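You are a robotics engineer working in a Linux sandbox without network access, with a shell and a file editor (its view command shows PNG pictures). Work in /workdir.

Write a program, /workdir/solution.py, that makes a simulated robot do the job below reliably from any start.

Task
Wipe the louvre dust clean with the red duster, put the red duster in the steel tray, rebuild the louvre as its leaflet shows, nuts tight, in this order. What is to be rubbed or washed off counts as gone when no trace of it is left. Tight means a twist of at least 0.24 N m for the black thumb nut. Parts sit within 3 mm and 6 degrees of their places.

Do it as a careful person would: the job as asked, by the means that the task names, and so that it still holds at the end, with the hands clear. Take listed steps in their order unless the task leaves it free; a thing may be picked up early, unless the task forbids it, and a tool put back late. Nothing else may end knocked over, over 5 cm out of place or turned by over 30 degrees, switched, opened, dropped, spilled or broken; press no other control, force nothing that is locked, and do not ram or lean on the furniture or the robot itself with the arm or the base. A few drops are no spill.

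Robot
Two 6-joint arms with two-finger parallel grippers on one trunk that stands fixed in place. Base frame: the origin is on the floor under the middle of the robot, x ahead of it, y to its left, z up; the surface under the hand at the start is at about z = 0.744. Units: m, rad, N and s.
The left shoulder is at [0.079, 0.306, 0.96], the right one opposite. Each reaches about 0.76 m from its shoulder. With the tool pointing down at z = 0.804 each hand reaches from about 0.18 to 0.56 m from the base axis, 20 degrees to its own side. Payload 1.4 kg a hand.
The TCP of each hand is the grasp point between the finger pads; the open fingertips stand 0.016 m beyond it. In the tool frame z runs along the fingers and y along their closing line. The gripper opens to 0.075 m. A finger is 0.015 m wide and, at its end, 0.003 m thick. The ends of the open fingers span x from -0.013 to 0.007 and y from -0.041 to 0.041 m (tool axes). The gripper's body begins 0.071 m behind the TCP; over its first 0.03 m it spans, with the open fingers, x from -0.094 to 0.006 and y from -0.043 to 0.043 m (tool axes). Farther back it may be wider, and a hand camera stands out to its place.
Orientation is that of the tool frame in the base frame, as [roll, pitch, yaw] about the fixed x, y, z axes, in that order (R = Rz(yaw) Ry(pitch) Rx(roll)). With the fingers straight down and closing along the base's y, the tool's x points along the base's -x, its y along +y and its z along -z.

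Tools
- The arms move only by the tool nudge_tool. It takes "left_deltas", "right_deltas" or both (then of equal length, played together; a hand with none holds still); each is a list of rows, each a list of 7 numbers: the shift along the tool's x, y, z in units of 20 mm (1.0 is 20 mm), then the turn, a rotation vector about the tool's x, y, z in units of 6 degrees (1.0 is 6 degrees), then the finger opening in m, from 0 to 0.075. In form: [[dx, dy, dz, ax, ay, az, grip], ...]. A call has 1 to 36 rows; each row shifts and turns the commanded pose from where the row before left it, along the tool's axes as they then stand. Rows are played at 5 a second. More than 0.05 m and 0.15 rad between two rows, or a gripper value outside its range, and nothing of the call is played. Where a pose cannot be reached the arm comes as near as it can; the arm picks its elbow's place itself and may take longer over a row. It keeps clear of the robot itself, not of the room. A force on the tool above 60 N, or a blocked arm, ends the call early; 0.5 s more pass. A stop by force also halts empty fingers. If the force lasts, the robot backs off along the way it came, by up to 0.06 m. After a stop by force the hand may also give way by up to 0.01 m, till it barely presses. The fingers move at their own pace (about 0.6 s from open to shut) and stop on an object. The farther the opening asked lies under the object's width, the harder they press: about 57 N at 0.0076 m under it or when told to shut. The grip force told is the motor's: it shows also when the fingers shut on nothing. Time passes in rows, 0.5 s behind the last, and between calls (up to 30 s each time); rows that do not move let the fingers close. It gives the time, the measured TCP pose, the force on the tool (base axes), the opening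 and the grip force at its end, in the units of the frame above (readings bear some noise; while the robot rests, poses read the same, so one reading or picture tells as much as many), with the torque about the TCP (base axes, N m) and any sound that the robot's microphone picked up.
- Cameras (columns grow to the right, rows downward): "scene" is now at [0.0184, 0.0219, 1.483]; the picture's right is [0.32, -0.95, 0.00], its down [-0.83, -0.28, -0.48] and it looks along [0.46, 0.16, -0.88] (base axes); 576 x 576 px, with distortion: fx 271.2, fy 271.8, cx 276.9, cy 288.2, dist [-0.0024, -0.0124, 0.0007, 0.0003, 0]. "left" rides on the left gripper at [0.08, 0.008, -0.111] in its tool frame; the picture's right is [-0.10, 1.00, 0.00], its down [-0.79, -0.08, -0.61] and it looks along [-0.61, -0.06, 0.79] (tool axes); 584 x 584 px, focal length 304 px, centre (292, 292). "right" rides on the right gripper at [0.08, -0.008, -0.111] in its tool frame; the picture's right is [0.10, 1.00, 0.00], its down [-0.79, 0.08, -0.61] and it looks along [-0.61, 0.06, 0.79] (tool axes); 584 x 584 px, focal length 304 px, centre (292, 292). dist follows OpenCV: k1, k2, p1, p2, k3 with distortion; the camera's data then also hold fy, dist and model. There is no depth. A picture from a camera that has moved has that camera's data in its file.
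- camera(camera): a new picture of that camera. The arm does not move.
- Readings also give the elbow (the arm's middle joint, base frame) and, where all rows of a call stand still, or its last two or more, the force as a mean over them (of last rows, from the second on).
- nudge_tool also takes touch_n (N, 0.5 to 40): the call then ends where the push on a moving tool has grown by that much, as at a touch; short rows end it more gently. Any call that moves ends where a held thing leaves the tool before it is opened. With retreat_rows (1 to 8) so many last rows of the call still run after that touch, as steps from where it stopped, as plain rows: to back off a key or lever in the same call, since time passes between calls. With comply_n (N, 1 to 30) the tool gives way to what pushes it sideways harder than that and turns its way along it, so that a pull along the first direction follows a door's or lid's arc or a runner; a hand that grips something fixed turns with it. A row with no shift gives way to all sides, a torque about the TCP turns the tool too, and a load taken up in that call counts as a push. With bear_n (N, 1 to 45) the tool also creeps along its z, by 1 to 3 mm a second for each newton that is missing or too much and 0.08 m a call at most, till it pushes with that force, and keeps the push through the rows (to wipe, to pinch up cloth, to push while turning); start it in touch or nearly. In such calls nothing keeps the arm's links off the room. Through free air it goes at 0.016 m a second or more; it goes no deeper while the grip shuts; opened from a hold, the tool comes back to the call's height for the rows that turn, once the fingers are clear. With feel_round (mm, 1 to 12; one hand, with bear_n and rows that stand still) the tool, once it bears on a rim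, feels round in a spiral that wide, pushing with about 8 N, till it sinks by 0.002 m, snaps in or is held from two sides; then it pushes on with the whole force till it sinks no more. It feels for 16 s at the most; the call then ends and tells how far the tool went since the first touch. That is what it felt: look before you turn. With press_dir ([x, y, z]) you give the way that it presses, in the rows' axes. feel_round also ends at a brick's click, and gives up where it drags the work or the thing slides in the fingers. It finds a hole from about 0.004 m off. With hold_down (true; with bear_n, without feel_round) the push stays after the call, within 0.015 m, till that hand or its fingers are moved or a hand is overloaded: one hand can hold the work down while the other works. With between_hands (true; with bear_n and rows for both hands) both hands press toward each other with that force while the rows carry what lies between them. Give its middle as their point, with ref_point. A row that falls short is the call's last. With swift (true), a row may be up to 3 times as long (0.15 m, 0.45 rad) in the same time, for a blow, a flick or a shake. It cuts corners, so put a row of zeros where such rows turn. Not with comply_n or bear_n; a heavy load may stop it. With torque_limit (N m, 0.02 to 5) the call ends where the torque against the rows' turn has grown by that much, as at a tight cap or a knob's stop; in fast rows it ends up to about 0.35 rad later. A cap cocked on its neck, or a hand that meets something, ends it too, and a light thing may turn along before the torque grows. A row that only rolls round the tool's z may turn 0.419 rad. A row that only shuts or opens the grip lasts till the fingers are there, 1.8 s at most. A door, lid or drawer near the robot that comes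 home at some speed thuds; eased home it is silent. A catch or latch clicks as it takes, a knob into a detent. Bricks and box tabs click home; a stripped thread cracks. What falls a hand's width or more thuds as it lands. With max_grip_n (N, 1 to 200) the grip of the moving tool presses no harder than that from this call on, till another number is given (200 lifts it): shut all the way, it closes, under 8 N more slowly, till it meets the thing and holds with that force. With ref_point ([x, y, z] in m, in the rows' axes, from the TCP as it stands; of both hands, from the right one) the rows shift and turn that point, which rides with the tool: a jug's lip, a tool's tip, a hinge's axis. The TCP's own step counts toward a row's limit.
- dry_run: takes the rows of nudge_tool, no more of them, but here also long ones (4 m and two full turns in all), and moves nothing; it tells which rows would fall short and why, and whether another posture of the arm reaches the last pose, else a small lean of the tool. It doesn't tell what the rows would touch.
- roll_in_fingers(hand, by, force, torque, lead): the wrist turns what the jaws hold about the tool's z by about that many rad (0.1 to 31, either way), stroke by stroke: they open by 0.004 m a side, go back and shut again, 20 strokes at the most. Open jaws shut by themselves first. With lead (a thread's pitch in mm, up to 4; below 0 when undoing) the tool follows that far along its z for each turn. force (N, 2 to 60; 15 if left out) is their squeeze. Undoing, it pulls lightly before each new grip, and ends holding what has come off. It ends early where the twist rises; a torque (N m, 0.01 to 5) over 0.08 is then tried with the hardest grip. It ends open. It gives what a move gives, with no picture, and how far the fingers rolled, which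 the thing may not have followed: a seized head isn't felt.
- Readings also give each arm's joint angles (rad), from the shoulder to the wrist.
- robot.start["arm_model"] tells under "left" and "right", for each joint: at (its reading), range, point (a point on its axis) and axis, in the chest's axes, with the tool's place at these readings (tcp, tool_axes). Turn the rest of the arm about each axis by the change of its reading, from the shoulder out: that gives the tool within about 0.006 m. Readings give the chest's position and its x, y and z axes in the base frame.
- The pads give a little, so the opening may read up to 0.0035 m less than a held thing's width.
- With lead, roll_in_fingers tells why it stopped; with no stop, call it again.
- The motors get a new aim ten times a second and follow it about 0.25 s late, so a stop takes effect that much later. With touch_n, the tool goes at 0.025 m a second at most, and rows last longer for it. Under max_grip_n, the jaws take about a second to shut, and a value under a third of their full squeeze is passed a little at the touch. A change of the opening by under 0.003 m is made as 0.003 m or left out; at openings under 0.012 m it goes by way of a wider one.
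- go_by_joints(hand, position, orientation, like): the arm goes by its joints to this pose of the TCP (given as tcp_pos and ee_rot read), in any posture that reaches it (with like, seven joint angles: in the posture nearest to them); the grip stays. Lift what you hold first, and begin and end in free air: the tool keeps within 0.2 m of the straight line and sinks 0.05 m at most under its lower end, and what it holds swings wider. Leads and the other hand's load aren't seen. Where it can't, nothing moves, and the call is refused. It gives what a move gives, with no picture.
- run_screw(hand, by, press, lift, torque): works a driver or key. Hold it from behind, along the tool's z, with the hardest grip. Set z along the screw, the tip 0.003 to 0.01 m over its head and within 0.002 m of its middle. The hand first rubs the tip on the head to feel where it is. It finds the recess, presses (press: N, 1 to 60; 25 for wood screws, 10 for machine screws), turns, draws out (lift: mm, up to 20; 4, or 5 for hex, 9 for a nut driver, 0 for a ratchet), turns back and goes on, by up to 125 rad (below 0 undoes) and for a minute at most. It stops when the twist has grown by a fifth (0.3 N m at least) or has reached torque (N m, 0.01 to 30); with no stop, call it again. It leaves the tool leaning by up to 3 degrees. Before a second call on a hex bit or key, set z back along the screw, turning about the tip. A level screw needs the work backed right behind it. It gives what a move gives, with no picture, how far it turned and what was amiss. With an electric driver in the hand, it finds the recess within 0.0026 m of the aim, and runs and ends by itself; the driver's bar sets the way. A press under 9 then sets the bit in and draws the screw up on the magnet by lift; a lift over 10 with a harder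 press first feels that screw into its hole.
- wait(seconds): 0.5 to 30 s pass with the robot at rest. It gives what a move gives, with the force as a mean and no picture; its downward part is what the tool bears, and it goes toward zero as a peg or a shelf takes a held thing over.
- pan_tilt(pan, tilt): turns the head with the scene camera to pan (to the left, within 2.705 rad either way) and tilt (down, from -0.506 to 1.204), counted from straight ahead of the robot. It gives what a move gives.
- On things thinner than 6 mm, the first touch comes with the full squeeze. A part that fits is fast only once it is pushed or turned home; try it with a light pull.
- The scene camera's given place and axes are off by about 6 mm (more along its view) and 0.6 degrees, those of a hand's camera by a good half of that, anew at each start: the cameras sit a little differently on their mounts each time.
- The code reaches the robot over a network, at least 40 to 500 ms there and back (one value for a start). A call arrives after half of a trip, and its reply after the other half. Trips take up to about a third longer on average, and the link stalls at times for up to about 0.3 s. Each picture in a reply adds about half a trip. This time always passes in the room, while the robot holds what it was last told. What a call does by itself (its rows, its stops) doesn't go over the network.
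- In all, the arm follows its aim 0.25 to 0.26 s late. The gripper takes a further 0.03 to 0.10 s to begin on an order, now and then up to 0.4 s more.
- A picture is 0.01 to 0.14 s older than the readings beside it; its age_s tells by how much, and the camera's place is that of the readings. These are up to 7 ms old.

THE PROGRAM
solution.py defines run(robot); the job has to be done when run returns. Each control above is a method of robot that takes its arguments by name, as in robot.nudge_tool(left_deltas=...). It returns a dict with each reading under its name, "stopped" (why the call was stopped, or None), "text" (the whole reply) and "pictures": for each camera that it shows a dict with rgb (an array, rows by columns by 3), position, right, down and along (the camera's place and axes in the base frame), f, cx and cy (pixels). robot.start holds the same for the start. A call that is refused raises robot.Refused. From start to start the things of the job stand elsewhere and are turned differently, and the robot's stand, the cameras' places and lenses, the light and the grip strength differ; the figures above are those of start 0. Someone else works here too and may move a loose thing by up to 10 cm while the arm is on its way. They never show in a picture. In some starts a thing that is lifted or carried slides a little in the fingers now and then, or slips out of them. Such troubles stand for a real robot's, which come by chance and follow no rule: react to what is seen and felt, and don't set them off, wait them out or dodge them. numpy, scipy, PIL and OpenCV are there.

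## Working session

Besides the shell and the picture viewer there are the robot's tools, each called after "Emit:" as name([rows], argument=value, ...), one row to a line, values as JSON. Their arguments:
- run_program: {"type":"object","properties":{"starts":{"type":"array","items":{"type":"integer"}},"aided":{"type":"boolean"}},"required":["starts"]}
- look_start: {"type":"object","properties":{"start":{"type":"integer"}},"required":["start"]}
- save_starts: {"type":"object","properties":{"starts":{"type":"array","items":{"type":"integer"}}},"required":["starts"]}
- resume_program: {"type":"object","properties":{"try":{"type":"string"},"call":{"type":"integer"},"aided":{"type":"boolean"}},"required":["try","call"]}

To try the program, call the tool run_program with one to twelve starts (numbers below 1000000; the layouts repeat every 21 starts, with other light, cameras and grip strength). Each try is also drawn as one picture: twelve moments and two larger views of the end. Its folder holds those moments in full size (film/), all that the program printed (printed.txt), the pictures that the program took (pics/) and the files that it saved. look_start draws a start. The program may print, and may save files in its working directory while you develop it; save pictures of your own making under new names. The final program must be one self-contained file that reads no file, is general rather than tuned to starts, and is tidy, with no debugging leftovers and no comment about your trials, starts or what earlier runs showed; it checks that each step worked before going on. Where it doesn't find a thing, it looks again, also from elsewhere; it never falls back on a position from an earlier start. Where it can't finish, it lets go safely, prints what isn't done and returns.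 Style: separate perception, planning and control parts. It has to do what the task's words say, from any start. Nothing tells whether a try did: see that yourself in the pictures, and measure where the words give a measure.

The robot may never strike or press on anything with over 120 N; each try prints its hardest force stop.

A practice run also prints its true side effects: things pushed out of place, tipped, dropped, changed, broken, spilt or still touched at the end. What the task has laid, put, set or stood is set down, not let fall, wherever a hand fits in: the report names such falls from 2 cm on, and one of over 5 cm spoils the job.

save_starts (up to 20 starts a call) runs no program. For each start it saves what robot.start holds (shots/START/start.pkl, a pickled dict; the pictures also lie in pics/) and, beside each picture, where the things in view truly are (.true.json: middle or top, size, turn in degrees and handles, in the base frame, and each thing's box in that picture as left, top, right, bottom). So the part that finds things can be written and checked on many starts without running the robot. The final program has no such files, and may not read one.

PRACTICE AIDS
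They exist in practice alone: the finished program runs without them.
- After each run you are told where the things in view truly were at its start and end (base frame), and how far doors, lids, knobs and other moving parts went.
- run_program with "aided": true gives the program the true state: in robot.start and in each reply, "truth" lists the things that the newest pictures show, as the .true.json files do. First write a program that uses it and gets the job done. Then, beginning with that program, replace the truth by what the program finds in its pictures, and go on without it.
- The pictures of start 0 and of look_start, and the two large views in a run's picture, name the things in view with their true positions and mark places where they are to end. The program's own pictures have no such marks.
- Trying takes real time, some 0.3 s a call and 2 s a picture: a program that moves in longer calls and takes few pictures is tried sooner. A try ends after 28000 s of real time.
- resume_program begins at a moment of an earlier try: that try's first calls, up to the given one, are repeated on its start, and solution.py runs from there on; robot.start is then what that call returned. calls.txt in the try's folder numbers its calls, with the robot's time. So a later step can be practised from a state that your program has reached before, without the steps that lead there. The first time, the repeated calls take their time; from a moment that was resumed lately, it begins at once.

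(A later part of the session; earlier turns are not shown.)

```bash
cd /workdir && cp -r runs/026_* keep/ && cat src/10_geometry.py src/20_shapes.py
```

```text
"""Wipes the cooler louvre, puts the duster in the tray and rebuilds the louvre as its leaflet shows.

All places are kept in the louvre's own axes: u away from the robot, v to its left and z up from the
top of the frame, with the origin in the middle of the opening. Poses are 4 x 4 matrices.
"""
import copy
import itertools

import cv2
import numpy as np
from scipy import ndimage
from scipy.spatial.transform import Rotation

# ======================================================================================================
# Geometry
# ======================================================================================================

DEG = np.pi / 180
UP = np.array([0.0, 0.0, 1.0])


def rot(vector):
    vector = np.asarray(vector, float)
    return Rotation.from_rotvec(vector.reshape(-1, 3)).as_matrix().reshape(vector.shape + (3,))


def rot_about(axis, angle):
    return rot(np.multiply.outer(angle, np.eye(3)[axis]))


def rotvec(matrix):
    return Rotation.from_matrix(matrix.reshape(-1, 3, 3)).as_rotvec().reshape(matrix.shape[:-1])


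def pose(position=(0, 0, 0), rotation=np.eye(3)):
    position = np.asarray(position, float)
    result = np.zeros(np.broadcast_shapes(position.shape[:-1], rotation.shape[:-2]) + (4, 4))
    result[..., :3, :3], result[..., :3, 3], result[..., 3, 3] = rotation, position, 1
    return result


def flat_pose(u, v, z, yaw=0.0):
    return pose(np.stack(np.broadcast_arrays(u, v, z), -1), rot_about(2, yaw))


def inv(T):
    back = np.swapaxes(T[..., :3, :3], -1, -2)
    return pose(-(back @ T[..., :3, 3:])[..., 0], back)


def apply(T, points):
    return np.asarray(points, float) @ np.swapaxes(T[..., :3, :3], -1, -2) + T[..., None, :3, 3]


def place_of(T):
    return T[..., :3, 3]


def yaw_of(T):
    return np.arctan2(T[..., 1, 0], T[..., 0, 0])


def shifted(T, shift):
    return pose(shift) @ T


def raised(T, height):
    return shifted(T, np.multiply.outer(height, UP))


def twist(vector):
    """The pose of a small motion given as rotation vector and shift."""
    return pose(vector[..., 3:], rot(vector[..., :3]))


def untwist(T):
    return np.concatenate([rotvec(T[..., :3, :3]), place_of(T)], -1)


def blend(A, B, shares):
    turn = rotvec(A[:3, :3].T @ B[:3, :3])
    return pose(place_of(A) + np.outer(shares, place_of(B) - place_of(A)), A[:3, :3] @ rot(np.outer(shares, turn)))


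def grid(*ranges):
    return [axis.ravel() for axis in np.meshgrid(*ranges, indexing="ij")]


def span(limit, step):
    count = int(round(limit / step))
    return np.arange(-count, count + 1) * step


def norm(vectors):
    return np.linalg.norm(vectors, axis=-1)


def wrap(angle, period=2 * np.pi):
    return (angle + period / 2) % period - period / 2


def tool_axes(yaw, tilt=0.0, roll=0.0):
    """Fingers down and the camera looking along yaw; tilt swings the fingertips that way, roll aside."""
    return rot_about(2, yaw) @ rot_about(0, roll) @ rot_about(1, -np.asarray(tilt)) @ np.diag([-1.0, 1.0, -1.0])


class Kinematics:
    """One arm's joints, in the base frame. Every method takes whole arrays of poses or joint angles."""

    LOW = np.array([-2.583, -1.536, 0.035, -1.536, 0.035, -2.059])
    HIGH = np.array([3.019, 2.059, 3.054, 1.536, 3.107, 2.059])
    ZERO = np.array([0, 0, np.pi / 2, 0, np.pi / 2, 0])
    ZERO_TOOL = np.array([[0.0, 0, 1], [0, 1, 0], [-1, 0, 0]])
    SHOULDER, UPPER, FORE, WRIST = 0.02, 0.264, (0.245, 0.06), 0.074
    TOOL_TO_WRIST = np.array([-0.044, 0, -0.1662])
    MASSES = (0, 1.4, 1.0, 0.45, 0.35, 0.7)
    STRAIGHT_ELBOW = 0.42

    def __init__(self, side):
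        self.side = side
        self.root = np.array([0.06, 0.3 * side, 0.96])
        links = [(0, 0, 0), (self.SHOULDER, 0, 0), (0, 0, self.UPPER), (self.FORE[0], 0, self.FORE[1]),
                 (self.WRIST, 0, 0), (0, 0, 0), -self.ZERO_TOOL @ self.TOOL_TO_WRIST]
        self.points = self.root + np.cumsum(links, 0)
        self.axes = np.array([[0, 0, -side], [0, 1, 0], [0, 1, 0], [0, 1, 0], [0, 0, side], [-side, 0, 0]], float)

    def chain(self, q):
        """The joints' points with the TCP as the last, their axes, and the tool's axes."""
        turn, point = np.eye(3), np.broadcast_to(self.root, q.shape[:-1] + (3,))
        points, axes = [point], []
        for j in range(6):
            turn = turn @ rot((q[..., j, None] - self.ZERO[j]) * self.axes[j])
            axes.append(turn @ self.axes[j])
            points.append(points[-1] + turn @ (self.points[j + 1] - self.points[j]))
        return np.stack(points, -2), np.stack(axes, -2), turn @ self.ZERO_TOOL

    def forward(self, q):
        points, _, axes = self.chain(q)
        return pose(points[..., 6, :], axes)

    def inverse(self, T):
        """Joint angles; beyond reach the elbow reads as if it were bent backward."""
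        wrist = place_of(T) + T[..., :3, :3] @ self.TOOL_TO_WRIST - self.root
        swing = np.arctan2(wrist[..., 1], wrist[..., 0])
        R = rot_about(2, -swing) @ T[..., :3, :3] @ self.ZERO_TOOL.T
        pitch = np.arctan2(-R[..., 2, 0], R[..., 0, 0])
        aside = np.arcsin(np.clip(R[..., 1, 0], -1, 1))
        roll = np.arctan2(-R[..., 1, 2], R[..., 1, 1])
        out = norm(wrist[..., :2]) - self.SHOULDER - self.WRIST * np.cos(pitch)
        up = wrist[..., 2] + self.WRIST * np.sin(pitch)
        a, b, d = self.UPPER, np.hypot(*self.FORE), np.hypot(out, up)
        shoulder = np.arctan2(out, up) - np.arccos(np.clip((a * a + d * d - b * b) / (2 * a * d), -1, 1))
        bend = np.pi - np.arccos(np.clip((a * a + b * b - d * d) / (2 * a * b), -1, 1))
        elbow = bend + np.arctan2(self.FORE[1], self.FORE[0]) - 10 * np.maximum(d - a - b, 0)
        return np.stack([-self.side * swing, shoulder, elbow, pitch - shoulder - elbow + np.pi / 2,
                         np.pi / 2 + self.side * aside, -self.side * roll], -1)

    def slack(self, q):
        """The angle left to the nearest joint limit or to a straight elbow."""
        return np.minimum(np.minimum(q - self.LOW, self.HIGH - q).min(-1), q[..., 2] - self.STRAIGHT_ELBOW)

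    def bearing_torques(self, q, point):
        """The joints' torques with which a point of the tool bears down by one newton."""
        points, axes, tool = self.chain(q)
        return (np.cross(points[6] + tool @ point - points[:6], -UP) * axes).sum(1)

    def weight_torques(self, q):
        points, axes, tool = self.chain(q)
        middles = (points[..., :-1, :] + points[..., 1:, :]) / 2
        torques = np.zeros(q.shape)
        for j in range(6):
            lever = np.einsum("k,...kj->...j", self.MASSES[j:], middles[..., j:, :] - points[..., j:j + 1, :])
            torques[..., j] = (np.cross(lever, -9.81 * UP) * axes[..., j, :]).sum(-1)
        return torques


# ======================================================================================================
# Shapes of the parts and of the hand
# ======================================================================================================

MM = 0.001
TABLE = -36 * MM
SLOTS = np.arange(4, -5, -1) * 28 * MM
STUDS = np.array([(87.5, 148.5), (87.5, -148.5), (-87.5, 148.5), (-87.5, -148.5)]) * MM
STUD_TOP = 20 * MM


def ring_of(corners, z=0.0):
    """The edges round a level face given in mm; counter-clockwise corners have the face inside."""
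    points = np.c_[corners, np.full(len(corners), z)] * MM
    return list(zip(points, np.roll(points, -1, 0)))


def rectangle(u0, u1, v0, v1):
    return [(u0, v0), (u1, v0), (u1, v1), (u0, v1)]


def circle(radius, middle=(0, 0), count=24):
    angles = np.arange(count) * 2 * np.pi / count
    return middle + radius * np.c_[np.cos(angles), np.sin(angles)]


def along_edges(edges, step, least=1):
    """Points spread over the edges, and the edges' directions there."""
    points, tangents = [], []
    for a, b in edges:
        count = max(least, int(norm(b - a) / step))
        points.append(a + np.outer(np.arange(1, count + 1) / (count + 1), b - a))
        tangents.append(np.tile((b - a) / norm(b - a), (count, 1)))
    return np.vstack(points), np.vstack(tangents)


class Box:
    """A block that hangs below the middle of its top face."""

    def __init__(self, place, size):
        self.middle, self.half = place @ pose([0, 0, -size[2] / 2]), np.asarray(size) / 2

    @classmethod
    def between(cls, u0, u1, v0, v1, z0, z1):
        return cls(pose([(u0 + u1) / 2, (v0 + v1) / 2, z1]), (u1 - u0, v1 - v0, z1 - z0))

    @classmethod
    def round_line(cls, a, b, radius):
        along = (a - b) / norm(a - b)
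        axes = rot_about(2, np.arctan2(along[1], along[0])) @ rot_about(1, np.arccos(np.clip(along[2], -1, 1)))
        return cls(pose(a + radius * along, axes), (2 * radius, 2 * radius, norm(a - b) + 2 * radius))

    def local(self, points):
        return (points - place_of(self.middle)) @ self.middle[:3, :3]

    def distance(self, points):
        beyond = np.abs(self.local(points)) - self.half
        return norm(np.maximum(beyond, 0)) + np.minimum(beyond.max(-1), 0)

    def hides(self, points, eye):
        start = self.local(eye)
        way = self.local(points) - start + 1e-12
        near, far = (-self.half - start) / way, (self.half - start) / way
        enters, leaves = np.minimum(near, far).max(-1), np.maximum(near, far).min(-1)
        return (enters < leaves) & (enters < 1) & (leaves > 0)

    def corners(self, margin=0.0):
        return apply(self.middle, np.array(list(itertools.product((-1, 1), repeat=3))) * (self.half + margin))


class Shape:
    """A thing as the cameras see it: its edges, and the tones in which it stands out inside them."""

    def __init__(self, tones, edges, step, least=1):
        self.tones, self.edges = tones, along_edges(edges, step, least)

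    def outline(self, eye):
        return self.edges


class Part:
    """A loose part. Its origin is the middle of its top face and its x runs along it."""

    def __init__(self, name, tones, size, holes=(), creases=False, stand=()):
        self.name, self.tones, self.size, self.creases = name, tones, np.array(size) * MM, creases
        self.stand = np.array(stand) * MM
        self.rim = ring_of(rectangle(-size[0] / 2, size[0] / 2, -size[1] / 2, size[1] / 2))
        outward = np.c_[circle(1, count=16), np.zeros(16)]
        self.holes = [((radius * outward + (middle, 0, 0)) * MM, np.cross(outward, UP)) for middle, radius in holes]

    def edges(self, eye, creases=False):
        """The block's silhouette, and if asked for, the creases between its top and its long sides."""
        down = -self.size[2] * UP
        shown = [np.cross(b - a, UP) @ (eye - a) > 0 for a, b in self.rim]
        edges = []
        for i, (a, b) in enumerate(self.rim):
            if (creases and i % 2 == 0) or not shown[i]:
                edges.append((a, b))
            if shown[i]:
                edges.append((a + down, b + down))
            if shown[i] != shown[i - 1]:
                edges.append((a, a + down) if shown[i] else (a + down, a))
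        return edges

    def outline(self, eye):
        return tuple(np.vstack(column) for column in zip(along_edges(self.edges(eye, self.creases), 4 * MM, 6), *self.holes))

    def end_features(self, eye):
        """The silhouette at both ends; and the marks near them: holes, and the crease above an end's face."""
        points, tangents = along_edges(self.edges(eye), 4 * MM, 6)
        ends = np.abs(points[:, 0]) > self.size[0] / 2 - 0.006
        creases = [along_edges([(a, b)], 4 * MM, 6) for a, b in self.rim[1::2] if np.cross(b - a, UP) @ (eye - a) > 0]
        return (points[ends], tangents[ends]), self.holes + creases * bool(self.size[2] > 0.01)

    def box(self, place, margin=0.0):
        return Box(raised(place, margin), self.size + 2 * margin)

    def stand_under(self, place):
        """Blocks for the rack that the part stands in; each is given by its x, its top, its length and width."""
        return [Box(place @ pose([x, 0, top]), (length, width, place[2, 3] + top - TABLE)) for x, top, length, width in self.stand]

    def top(self):
        return np.stack(grid(np.linspace(-0.4, 0.4, 24), (-0.2, 0.2), [0]), -1) * self.size

    def skin(self):
        shares = grid(np.linspace(-0.5, 0.5, int(self.size[0] / 0.015) + 2), (-0.5, 0.5), (0, -1))
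        return np.stack(shares, -1) * self.size


class Nut(Part):
    def outline(self, eye):
        """Where a cylinder's side is seen, its outline follows the lower rim, elsewhere the upper one."""
        radius, height = self.size[0] / 2, self.size[2]
        rim = np.c_[circle(radius, count=48), np.zeros(48)]
        faces_eye = (rim[:, :2] * (eye[:2] - rim[:, :2])).sum(1) > 0
        rim[faces_eye, 2] = -height
        keep = (faces_eye == np.roll(faces_eye, 1)) & (faces_eye == np.roll(faces_eye, -1))
        return rim[keep], np.cross(UP, rim[keep]) / radius


def frame_edges():
    half_opening = [(-85.1, -132), (-5.4, -132), (-5.4, -141.4), (5.4, -141.4), (5.4, -132), (85.1, -132)]
    half_band = [(119, -89.8), (141.1, -105.6), (143.5, -155.3), (154.3, -155.3)]
    edges = ring_of(rectangle(-103, 158, -165, 165))
    edges += ring_of((half_opening + [(-u, -v) for u, v in half_opening])[::-1])
    edges += ring_of((half_band + [(u, -v) for u, v in half_band[::-1]])[::-1])
    sides = np.r_[-132, np.add.outer(SLOTS[::-1] / MM, [-3.56, 3.56]).ravel(), 132].reshape(-1, 2)
    for v0, v1 in sides:
        for tooth, back in ((rectangle(73.7, 82, v0, v1), 1), (rectangle(-82, -73.7, v0, v1), 3)):
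            edges += [edge for i, edge in enumerate(ring_of(tooth, -4.3))
                      if i != back and np.abs(np.array(edge)[:, 1]).min() < 130 * MM]
    return edges


FRAME = Shape(["light"], frame_edges(), 5 * MM, 2)
FRAME_BLOCKS = [Box.between(*np.array(limits) * MM) for limits in (
    (-103, -73.7, -165, 165, -36, 0), (73.7, 158, -165, 165, -36, 0),
    (-103, 158, 132, 165, -36, 0), (-103, 158, -165, -132, -36, 0))]
STUD_BLOCKS = [Box(pose([u, v, STUD_TOP]), (0.006, 0.006, STUD_TOP)) for u, v in STUDS]
FRAME_FEET = [Box(pose([u, v, TABLE + 0.006]), (0.026, 0.018, 0.006)) for u in (-0.057, 0.112) for v in (-0.173, 0.173)]
LEAFLET = Shape(["light"], ring_of(rectangle(0, 303, -215, 215)), 8 * MM)
LEAFLET_LEAN = pose(rotation=rot_about(1, -58 * DEG))
VANE = Part("vane", ["light"], (168, 4, 26), creases=True,
            stand=[(-57, -15, 14, 58), (57, -15, 14, 58), (0, -27, 128, 58)])
BAR = Part("tie bar", ["not green"], (280, 10, 16))
STRIP = Part("trim strip", ["blue"], (326, 29, 6), holes=[(-148.5, 4), (148.5, 4)],
             stand=[(-100, -6, 16, 60), (100, -6, 16, 60), (0, -13, 200, 60)])
NUT = Nut("thumb nut", ["dark"], (23.2, 23.2, 13))
TRAY = Part("tray", [], (170, 140, 22))
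DUSTER = Part("duster", [], (130, 130, 35))


class Hand:
    """The gripper in its tool axes. A finger's y counts from its inner face."""

    FINGER_EDGE = np.array([(-44.5, 1.8, -28.5), (-11.7, -0.1, 8.7), (-1.2, 0.3, 18), (6, 0.5, 15.1),
                            (5.75, 2.7, 15.9), (5.7, 7.55, -10.9), (5.7, 21.3, -43.5)]) * MM
    FINGER_BLOCKS = [np.array([(-12, 0, 9), (-1.2, 0, 18), (6, 0, 16), (6, 3, 16), (-1.2, 3, 18), (-12, 3, 9),
                               (6, 0, -11), (6, 7.6, -11), (-29, 0, -11), (-29, 6, -11)]) * MM,
                     np.array([(6, 0, -11), (6, 7.6, -11), (-29, 0, -11), (-29, 6, -11), (6, 0, -53), (6, 25.5, -53),
                               (-70, 0, -53), (-70, 25.5, -53), (6, 0, -71), (6, 10, -71), (-80, 10, -71)]) * MM]
    BODY = Box.between(-0.094, 0.006, -0.052, 0.052, -0.101, -0.071)
    MOTOR = Box.between(-0.079, -0.009, -0.035, 0.035, -0.20, -0.101)
    CAMERA = Box(pose([0.08, 0, -0.111], rot_about(1, -37.7 * DEG)), (0.044, 0.044, 0.026))
    TIP = 18 * MM
    OPEN = 0.075

    @classmethod
    def fingers(cls, points, opening):
        return [(points + [0, opening / 2, 0]) * [1, side, 1] for side in (-1, 1)]

    @classmethod
    def finger_shape(cls, opening):
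        first, second = cls.fingers(cls.FINGER_EDGE, opening)
        edges = list(zip(first[:-1], first[1:])) + list(zip(second[1:], second[:-1]))
        return Shape(["dark"], edges, 2.5 * MM)

    @classmethod
    def blocks_in_view(cls, opening):
        fingers = [points for block in cls.FINGER_BLOCKS for points in cls.fingers(block, opening)]
        slider = Box.between(-0.06, 0.006, -opening / 2 - 0.026, opening / 2 + 0.026, -0.066, -0.055)
        neck = Box.between(-0.079, -0.009, -0.035, 0.035, -0.15, -0.101)
        return fingers + [box.corners() for box in (slider, cls.BODY, neck)]

    @classmethod
    def skin(cls, opening):
        """Points on the hand's edges, dense at the fingertips."""
        tip, root = cls.FINGER_BLOCKS
        lines = [(tip[a], tip[b]) for a, b in ((0, 8), (5, 9), (2, 6), (3, 7))]
        finger = np.vstack([tip, along_edges(lines, 5 * MM)[0], root[4:],
                            along_edges([(root[a], root[a + 4]) for a in range(4)], 12 * MM)[0]])
        boxes = [apply(box.middle, np.array(list(itertools.product((-1, 0, 1), (-1, 0, 1), (-1, 1)))) * box.half)
                 for box in (cls.BODY, cls.MOTOR, cls.CAMERA)]
        return np.vstack(cls.fingers(finger, opening)), np.vstack(boxes)
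```

```bash
cd /workdir && cat src/30_pictures.py src/40_calibration.py
```

```text
# ======================================================================================================
# Perception: pictures, and shapes fitted to them
# ======================================================================================================


class Picture:
    """A picture without distortion, its camera's pose, and the pixels that the robot itself covers."""

    def __init__(self, data):
        self.focal = np.array([data["f"], data.get("fy", data["f"])])
        self.centre = np.array([data["cx"], data["cy"]]) - 0.5
        self.raw = np.asarray(data["rgb"], np.float32)
        self.blind = np.zeros(self.raw.shape[:2], np.uint8)
        if data.get("dist") is not None:
            lens = np.array([[self.focal[0], 0, self.centre[0]], [0, self.focal[1], self.centre[1]], [0, 0, 1]])
            self.raw = cv2.undistort(self.raw, lens, np.asarray(data["dist"], float))
            self.blind[self.raw.max(2) == 0] = 1
        axes = Rotation.from_matrix(np.c_[data["right"], data["down"], data["along"]]).as_matrix()
        self.told = self.camera = pose(data["position"], axes)
        self.balance(np.ones(3))

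    def balance(self, white):
        self.rgb = cv2.GaussianBlur(self.raw * (white.mean() / white).astype(np.float32), (0, 0), 0.6)
        self.tones = {}

    def tone(self, name):
        if name not in self.tones:
            self.tones[name] = TONES[name](*cv2.split(self.rgb))
        return self.tones[name]

    def colour(self, name):
        if "colours" not in self.tones:
            self.tones["colours"] = colours_of(self)
        return self.tones["colours"][name]

    def share_of(self, colour, points):
        """How much of a colour there is at those of the points that show; None if few of them do."""
        seen = self.shows(points)
        return self.read(self.colour(colour), self.project(points[seen])).mean() if seen.mean() > 0.3 else None

    @property
    def eye(self):
        return place_of(self.camera)

    def in_camera(self, points):
        return (points - self.eye) @ self.camera[:3, :3]

    def project(self, points):
        local = self.in_camera(points)
        return local[..., :2] / np.maximum(local[..., 2:], 1e-3) * self.focal + self.centre

    def on_level(self, pixels, z):
        rays = np.c_[(pixels - self.centre) / self.focal, np.ones(len(pixels))] @ self.camera[:3, :3].T
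        return self.eye + rays * ((z - self.eye[2]) / np.minimum(rays[:, 2:], -1e-3))

    def normals(self, points, tangents):
        way = self.project(points + tangents * 1e-4) - self.project(points)
        return way[..., ::-1] * [1, -1] / (norm(way)[..., None] + 1e-12)

    @staticmethod
    def read(image, pixels, outside=0):
        flat = np.clip(pixels, -9, 9999).astype(np.float32).reshape(len(pixels), -1, 2)
        values = cv2.remap(image, flat, None, cv2.INTER_LINEAR, borderValue=outside)
        return values.reshape(pixels.shape[:-1] + image.shape[2:])

    def cover(self, blocks, margin):
        """Marks the pixels behind convex blocks, each given by its corners."""
        for corners in blocks:
            depths = self.in_camera(corners)[:, 2] - 0.015
            ahead, behind = grid(np.flatnonzero(depths > 0), np.flatnonzero(depths <= 0))
            cuts = corners[ahead] + (corners[behind] - corners[ahead]) * (depths[ahead] / (depths[ahead] - depths[behind]))[:, None]
            corners = np.vstack([corners[depths > 0], cuts])
            if len(corners) > 2:
                hull = cv2.convexHull(np.clip(self.project(corners), -30000, 30000).astype(np.int32))
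                cv2.fillConvexPoly(self.blind, hull, 1)
                cv2.polylines(self.blind, [hull], True, 1, 2 * margin + 1)

    def without(self, boxes, margin=1):
        """The same picture with these blocks blanked out."""
        other = copy.copy(self)
        other.blind = self.blind.copy()
        other.cover([np.maximum(box.corners(), (-9, -9, TABLE)) for box in boxes], margin)
        return other

    def shows(self, points, screens=()):
        pixels = self.project(points).reshape(-1, 2)
        inside = ((pixels > 3) & (pixels < np.array(self.blind.shape[::-1]) - 4)).all(-1)
        columns, rows = np.where(inside[:, None], pixels + 0.5, 0).astype(int).T
        seen = (inside & (self.blind[rows, columns] == 0)).reshape(points.shape[:-1])
        seen &= self.in_camera(points)[..., 2] > 0.02
        for box in screens:
            seen &= ~box.hides(points, self.eye)
        return seen


def lightness(r, g, b):
    return 0.4 * r + 0.4 * g + 0.2 * b


TONES = {
    "light": lightness,
    "dark": lambda r, g, b: -16 * np.sqrt(g + 1),
    "blue": lambda r, g, b: 32 * (np.sqrt(b + 1) - np.sqrt((r + g) / 2 + 1)),
    "yellow": lambda r, g, b: 1.5 * ((r + g) / 2 - b),
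    "not green": lambda r, g, b: 40 * (np.sqrt((r + b) / 2 + 1) - np.sqrt(g + 1)),
    "off table": lambda r, g, b: -60 * soft(np.log((g + 6) / (np.maximum(r, b) + 6)), 0.0, 0.1),
    "green over red": lambda r, g, b: np.log((g + 6) / (r + 6)),
    "blue over green": lambda r, g, b: np.log((b + 6) / (g + 6)),
}


def soft(value, low, high):
    return np.clip((value - low) / (high - low), 0, 1)


def colours_of(picture):
    """How much each pixel looks like the table, or like one of the things on it."""
    green_red, blue_green, light = (picture.tone(name) for name in ("green over red", "blue over green", "light"))
    table = soft(np.minimum(green_red, -blue_green), 0.04, 0.1)
    bare = (table > 0.9) & (picture.blind == 0)
    usual = np.percentile(light[bare], 60) if bare.sum() > 500 else 100
    weights = (bare & (light > 0.5 * usual))[::4, ::4]
    total, count = (ndimage.gaussian_filter(image * weights, 10) for image in (light[::4, ::4], np.float32(1)))
    light = light / cv2.resize(((total + 0.02 * usual) / (count + 0.02)).astype(np.float32), light.shape[::-1])
    red = soft(-green_red, 0.45, 0.7) * soft(blue_green, -0.42, -0.3)
    blue = soft(blue_green, 0.07, 0.17) * soft(green_red, -0.15, -0.05)
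    wood = soft(-blue_green, 0.22, 0.32) * soft(-green_red, 0.08, 0.18)
    plain = (1 - table) * soft(-np.hypot(green_red, blue_green), -0.3, -0.2)
    steel = (1 - table) * (1 - red) * (1 - blue)
    return {"table": table, "red": red, "blue": blue, "steel": steel, "beige": steel * (1 - wood) * soft(light, 0.7, 2.0),
            "black": soft(-light - 0.25 * table, -0.85, -0.55) * (1 - red) * (1 - 0.6 * blue) * (1 - 0.6 * wood),
            "grey": plain * soft(light, 0.35, 0.6) * soft(green_red, -0.12, -0.05)}


class Fit:
    """A shape laid onto the edges in a picture.

    The shape may move about a pivot, by as much as the covariance of such motions allows.
    """

    TRIALS = np.random.default_rng(0).normal(size=(24000, 6)).clip(-2.2, 2.2) * 1.2
    WEAKEST_EDGE = 4

    def __init__(self, picture, shape, place, covariance, pivot=None, screens=(), tones=None):
        self.picture, self.covariance, self.tones = picture, covariance, tones or shape.tones
        self.start = place if pivot is None else pivot
        self.in_pivot = inv(self.start) @ place
        points, tangents = shape.outline(apply(inv(place), [picture.eye])[0])
        free = ~np.any([np.zeros(len(points), bool)] + [box.hides(apply(place, points), picture.eye) for box in screens], 0)
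        self.points, self.tangents = apply(self.in_pivot, points[free]), tangents[free] @ self.in_pivot[:3, :3].T
        self.total, self.pivot = len(points), self.start
        self.matched = self.seen = 0
        self.information = np.zeros((6, 6))
        if picture.shows(apply(self.start, self.points)).sum() >= 6:
            self.search()

    @property
    def place(self):
        return self.pivot @ self.in_pivot

    @property
    def share(self):
        return self.matched / max(self.seen, 1)

    @property
    def motion(self):
        return untwist(inv(self.start) @ self.pivot)

    def slopes(self, pivot, normals):
        """How far each point moves across its edge, in pixels, for each small motion of the pivot."""
        local = self.picture.in_camera(apply(pivot, self.points))
        scaled = normals * self.picture.focal / np.maximum(local[:, 2:], 1e-3)
        pull = np.c_[scaled, -(scaled * local[:, :2]).sum(1) / np.maximum(local[:, 2], 1e-3)]
        pull = pull @ self.picture.camera[:3, :3].T @ pivot[:3, :3]
        return np.c_[np.cross(self.points, pull), pull]

    def search(self):
        world = apply(self.start, self.points)
        shown = self.picture.shows(world)
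        slopes = self.slopes(self.start, self.picture.normals(world, self.tangents @ self.start[:3, :3].T))[shown]
        doubt = np.sqrt(np.einsum("ni,ij,nj->n", slopes, self.covariance, slopes).mean())
        if doubt < 1.5:
            guesses, radii = [self.start], (4, 3, 2.5)
        else:
            guesses = [self.start] + self.guesses(doubt, slopes)
            radii = (10, 7, 5, 3.5, 2.5, 2.5) if doubt > 10 else (5, 3.5, 2.5, 2.5)
        results = [self.refine(pivot, radii) for pivot in guesses]
        _, self.pivot, self.matched, self.seen, self.information = max(results, key=lambda result: result[0])

    def guesses(self, doubt, slopes):
        """The few motions, out of many tried, that lay the outline best onto the blurred picture."""
        picture = self.picture
        motions = self.TRIALS[:int(np.clip(150 * doubt ** 2, 1500, len(self.TRIALS)))]
        motions = motions @ np.linalg.cholesky(self.covariance).T
        world = apply(self.start, self.points)
        near = np.flatnonzero(np.abs(picture.project(world) - picture.centre).max(1) < picture.centre.max() + 2 * doubt)
        near = near[np.linspace(0, len(near) - 1, min(len(near), 130)).astype(int)]
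        normals = picture.normals(world[near], self.tangents[near] @ self.start[:3, :3].T)
        pivots = self.start @ twist(motions)
        pixels, agreement = picture.project(apply(pivots, self.points[near])), 0
        for tone in self.tones:
            blurred = cv2.GaussianBlur(picture.tone(tone), (0, 0), float(np.clip(doubt / 5, 1.2, 2.5)))
            slope = np.dstack(np.gradient(blurred)[::-1])
            slope *= ((picture.blind == 0) / np.sqrt((slope ** 2).sum(2) + 9))[..., None].astype(np.float32)
            agreement = np.maximum(agreement, (picture.read(slope, pixels) * normals).sum(-1))
        scores = (agreement ** 2).sum(1)
        metric, chosen = slopes.T @ slopes / len(slopes), []
        for _ in range(5):
            best = scores.argmax()
            chosen.append(pivots[best])
            apart = motions - motions[best]
            scores[((apart @ metric) * apart).sum(1) < max(2.5, doubt / 3) ** 2] = -1
        return chosen

    def measure(self, pivot, radius):
        """The strongest rise of the tone near each point: where it is, its normal, and whether there is one."""
        picture = self.picture
        world = apply(pivot, self.points)
        pixels, normals = picture.project(world), picture.normals(world, self.tangents @ pivot[:3, :3].T)
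        steps = np.arange(-radius - 1, radius + 1.01, 0.5)
        across = pixels[:, None] + normals[:, None] * steps[:, None]
        aside = (normals[:, ::-1] * [-1.5, 1.5])[:, None]
        profiles = np.array([sum(picture.read(picture.tone(tone), across + k * aside) for k in (-1, 0, 1)) / 3
                             for tone in self.tones])
        rise, steps = (profiles[..., 2:] - profiles[..., :-2]).max(0), steps[1:-1]
        peak = (rise * (1 - 0.4 * (steps / radius) ** 2))[:, 1:-1].argmax(1) + 1
        before, at, after = (rise[np.arange(len(peak)), peak + k] for k in (-1, 0, 1))
        offset = steps[peak] + np.clip(0.25 * (before - after) / np.minimum(before - 2 * at + after, -1e-6), -0.5, 0.5)
        shown = picture.shows(world)
        return pixels + normals * offset[:, None], normals, shown & (at > self.WEAKEST_EDGE), shown

    def refine(self, pivot, radii):
        prior = np.linalg.inv(self.covariance)
        for radius in radii:
            edges, normals, found, shown = self.measure(pivot, radius)
            for _ in range(4):
                misses = ((self.picture.project(apply(pivot, self.points)) - edges) * normals).sum(1)
                slopes = self.slopes(pivot, normals)
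                weights = found / (max(radius / 5, 0.45) ** 2 + misses ** 2) / 4
                information = slopes.T @ (slopes * weights[:, None])
                motion = untwist(inv(self.start) @ pivot)
                pivot = pivot @ twist(-np.linalg.solve(information + prior, slopes.T @ (weights * misses) + prior @ motion))
        matched = int((found & (np.abs(misses) < 1.1)).sum())
        merit = matched - 0.3 * (shown.sum() - matched) - 0.6 * motion @ prior @ motion
        return merit, pivot, matched, int(shown.sum()), information


def sharpness(picture, places, edges, tones):
    """How abruptly each tone rises across edges, for each of some parallel places; zero where they do not show."""
    world = apply(places, edges[0])
    normals = picture.normals(world, edges[1] @ places[0, :3, :3].T)
    across = picture.project(world)[:, :, None] + normals[:, :, None] * np.array([1, 2, 5, -1, -2, -5])[:, None]
    return np.array([picture.read(picture.tone(tone), across) @ [1, 1, -0.6, -1, -1, 0.6] for tone in tones]) * picture.shows(world)


def by_ends(picture, part, place, tones, reach):
    """Slides a long part along itself to where its ends and holes stand out most. Also tells how much they do."""
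    shifts = span(reach, 0.4 * MM)
    places = place @ pose(np.outer(shifts, [1, 0, 0]))
    ends, marks = part.end_features(apply(inv(place), [picture.eye])[0])
    scores = 2 * np.tanh(sharpness(picture, places, ends, tones) / 30).mean((0, 2))
    for edges in marks:
        rises = np.abs(sharpness(picture, places, edges, ["dark", "blue"])).max(0)
        scores += 0.3 * soft(np.median(rises, 1), 3, 14)
    return places[(scores - 0.2 * np.abs(shifts) / reach).argmax()], scores.max()


def spread(turn, shift):
    """The covariance of a motion, from its turns in degrees and its shifts in mm."""
    return np.diag(np.r_[np.broadcast_to(turn, 3) * DEG, np.broadcast_to(shift, 3) * MM] ** 2)


class TopView:
    """A picture seen from above, as it would be if all in it lay at one height."""

    def __init__(self, picture, z, area, step, solids=()):
        self.picture, self.z, self.step = picture, z, step
        us, vs = np.arange(area[0], area[1], step), np.arange(area[2], area[3], step)
        self.points = np.stack(np.meshgrid(us, vs, [z], indexing="ij"), -1)[:, :, 0]
        self.pixels, self.seen = picture.project(self.points), picture.shows(self.points)
        self.known = np.any([self.seen] + [box.distance(self.points) < 0 for box in solids], 0)

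    def read(self, image):
        return self.picture.read(np.asarray(image, np.float32), self.pixels)

    def stencil(self, rectangles, yaw, reach):
        """The cells that rectangles cover when they are turned by yaw about the stencil's middle."""
        local = np.stack(np.meshgrid(span(reach, self.step), span(reach, self.step), indexing="ij"), -1)
        local = local @ rot_about(2, yaw)[:2, :2]
        covered = np.zeros(local.shape[:2])
        for u0, u1, v0, v1 in np.array(rectangles) * MM:
            inside = np.minimum(local - (u0, v0), (u1, v1) - local).min(-1)
            covered = np.maximum(covered, np.clip(inside / self.step + 0.5, 0, 1))
        return covered.astype(np.float32)

    def matches(self, likeness, inside, around, yaws, least, apart, most):
        """Places where likeness is high in the rectangles inside and low in the rest of those around."""
        likeness, seen = self.read(likeness) * self.seen, self.known.astype(np.float32)
        reach = norm(np.abs(around).reshape(-1, 2, 2).max(2)).max() * MM
        scores = []
        for yaw in yaws:
            core = self.stencil(inside, yaw, reach)
            means = []
            for stencil in (core, np.maximum(self.stencil(around, yaw, reach) - core, 0)):
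                total, count = (cv2.filter2D(image, -1, stencil, borderType=cv2.BORDER_CONSTANT) for image in (likeness, seen))
                means.append((total / np.maximum(count, 1), count / stencil.sum()))
            scores.append((means[0][0] - means[1][0]) * np.sqrt(np.clip(means[0][1], 0, 1)))
        turn, score = np.argmax(scores, 0), np.max(scores, 0)
        places = []
        while len(places) < most and score.max() > least:
            cell = np.unravel_index(score.argmax(), score.shape)
            places.append(flat_pose(*self.points[cell], yaws[turn[cell]]))
            score[(np.abs(apply(inv(places[-1]), self.points)[..., :2]) < np.array(apart) * MM).all(-1)] = -1
        return places


# ======================================================================================================
# Perception: where the hands truly are
# ======================================================================================================


class Calibration:
    """Turns one arm's readings into true poses, as learnt from its camera's views of the frame.

    The unknowns are the pose of the arm's root, the joints' offsets, their sag under the arm's weight
    and the camera's seat. What they leave unexplained in the latest view is applied near that view.
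    """

    USUAL = np.r_[np.zeros(12), np.array([0, 0.04, 0.03, 0.5, 1.4, 0]) * DEG, np.zeros(6)]
    DOUBT = np.r_[np.array([1.2, 1.2, 1.8]) * DEG, np.array([15, 15, 12]) * MM, np.array([0.01, 1, 1, 3, 3, 3]) * DEG,
                  np.array([0.01, 0.06, 0.08, 0.5, 0.8, 0.01]) * DEG, np.full(3, 0.1 * DEG), np.full(3, 0.3 * MM)]
    PLAY = spread(0.13, 0.5)
    NEARBY = 0.6

    def __init__(self, kinematics, base, mount):
        self.kinematics, self.mount = kinematics, mount
        self.root, self.from_root = base @ pose(kinematics.root), pose(-kinematics.root)
        self.values, self.covariance = self.USUAL.copy(), np.diag(self.DOUBT ** 2)
        self.views = []
        self.latest, self.rest = np.zeros(6), np.zeros(6)

    def bend(self, q, values):
        return values[..., 6:12] + values[..., 12:18] * self.kinematics.weight_torques(q)

    def base(self, values):
        return self.root @ twist(values[..., :6]) @ self.from_root

    def modelled(self, q, values):
        return self.base(values) @ self.kinematics.forward(q + self.bend(q, values)) @ self.seat(values)

    def seat(self, values):
        return self.mount @ twist(values[..., 18:])

    def leftover(self, q):
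        """The unexplained part of the latest view as a motion in tool axes, fading with distance from it."""
        seat = self.seat(self.values)
        share = np.exp(-(norm(q - self.latest) / self.NEARBY) ** 2)
        return seat @ twist(np.multiply.outer(share, self.rest)) @ inv(seat)

    def tool(self, q):
        return self.modelled(q, self.values) @ inv(self.seat(self.values)) @ self.leftover(q)

    def camera(self, q):
        return self.tool(q) @ self.seat(self.values)

    def rough_joints(self, tool):
        """The readings at which the tool has this pose, to about a millimetre."""
        q = self.kinematics.inverse(inv(self.base(self.values)) @ tool)
        return q - self.bend(q, self.values)

    def joints(self, tool):
        q = self.rough_joints(tool)
        for _ in range(2):
            q = self.kinematics.inverse(inv(self.base(self.values)) @ tool @ inv(self.leftover(q))) - self.bend(q, self.values)
        return q

    def slopes(self, q):
        """The camera's modelled poses, and their motions for a change in each unknown."""
        cameras = self.modelled(q[:, None], self.values + np.vstack([0 * self.DOUBT, np.diag(self.DOUBT * 1e-3)]))
        return cameras[:, 0], np.swapaxes(untwist(inv(cameras[:, :1]) @ cameras[:, 1:]), 1, 2) / (self.DOUBT * 1e-3)

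    def doubt(self, q):
        slopes = self.slopes(q[None])[1][0]
        return slopes @ self.covariance @ slopes.T + self.PLAY

    def learn(self, q, camera, information):
        information = np.linalg.solve(np.eye(6) + information @ self.PLAY, information)
        self.views = self.views[:10] + self.views[10:][-70:] + [(q, camera, information)]
        joints, cameras, informations = (np.array(column) for column in zip(*self.views))
        for _ in range(4 if len(self.views) < 6 else 2):
            modelled, slopes = self.slopes(joints)
            misses = untwist(inv(modelled) @ cameras)
            surprise = np.einsum("ni,nij,nj->n", misses, informations, misses)
            trust = 1 / (1 + surprise / max(20, 3 * np.median(surprise))) if len(self.views) > 5 else np.ones(len(joints))
            weighted = np.einsum("n,nia,nij->naj", trust, slopes, informations)
            self.covariance = np.linalg.inv(np.einsum("naj,njb->ab", weighted, slopes) + np.diag(self.DOUBT ** -2.0))
            pull = np.einsum("naj,nj->a", weighted, misses) - (self.values - self.USUAL) / self.DOUBT ** 2
            self.values = self.values + self.covariance @ pull
        self.latest, self.rest = q, untwist(inv(self.modelled(q, self.values)) @ camera)


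def camera_mount(picture, tool, opening):
    """The camera's true pose in tool axes, from the outline of the open fingers in its picture."""
    picture.camera = inv(tool) @ picture.told
    fit = Fit(picture, Hand.finger_shape(opening), pose(), spread(0.25, 3.2), picture.camera)
    return inv(fit.place) @ picture.camera if fit.share > 0.5 else picture.camera
```

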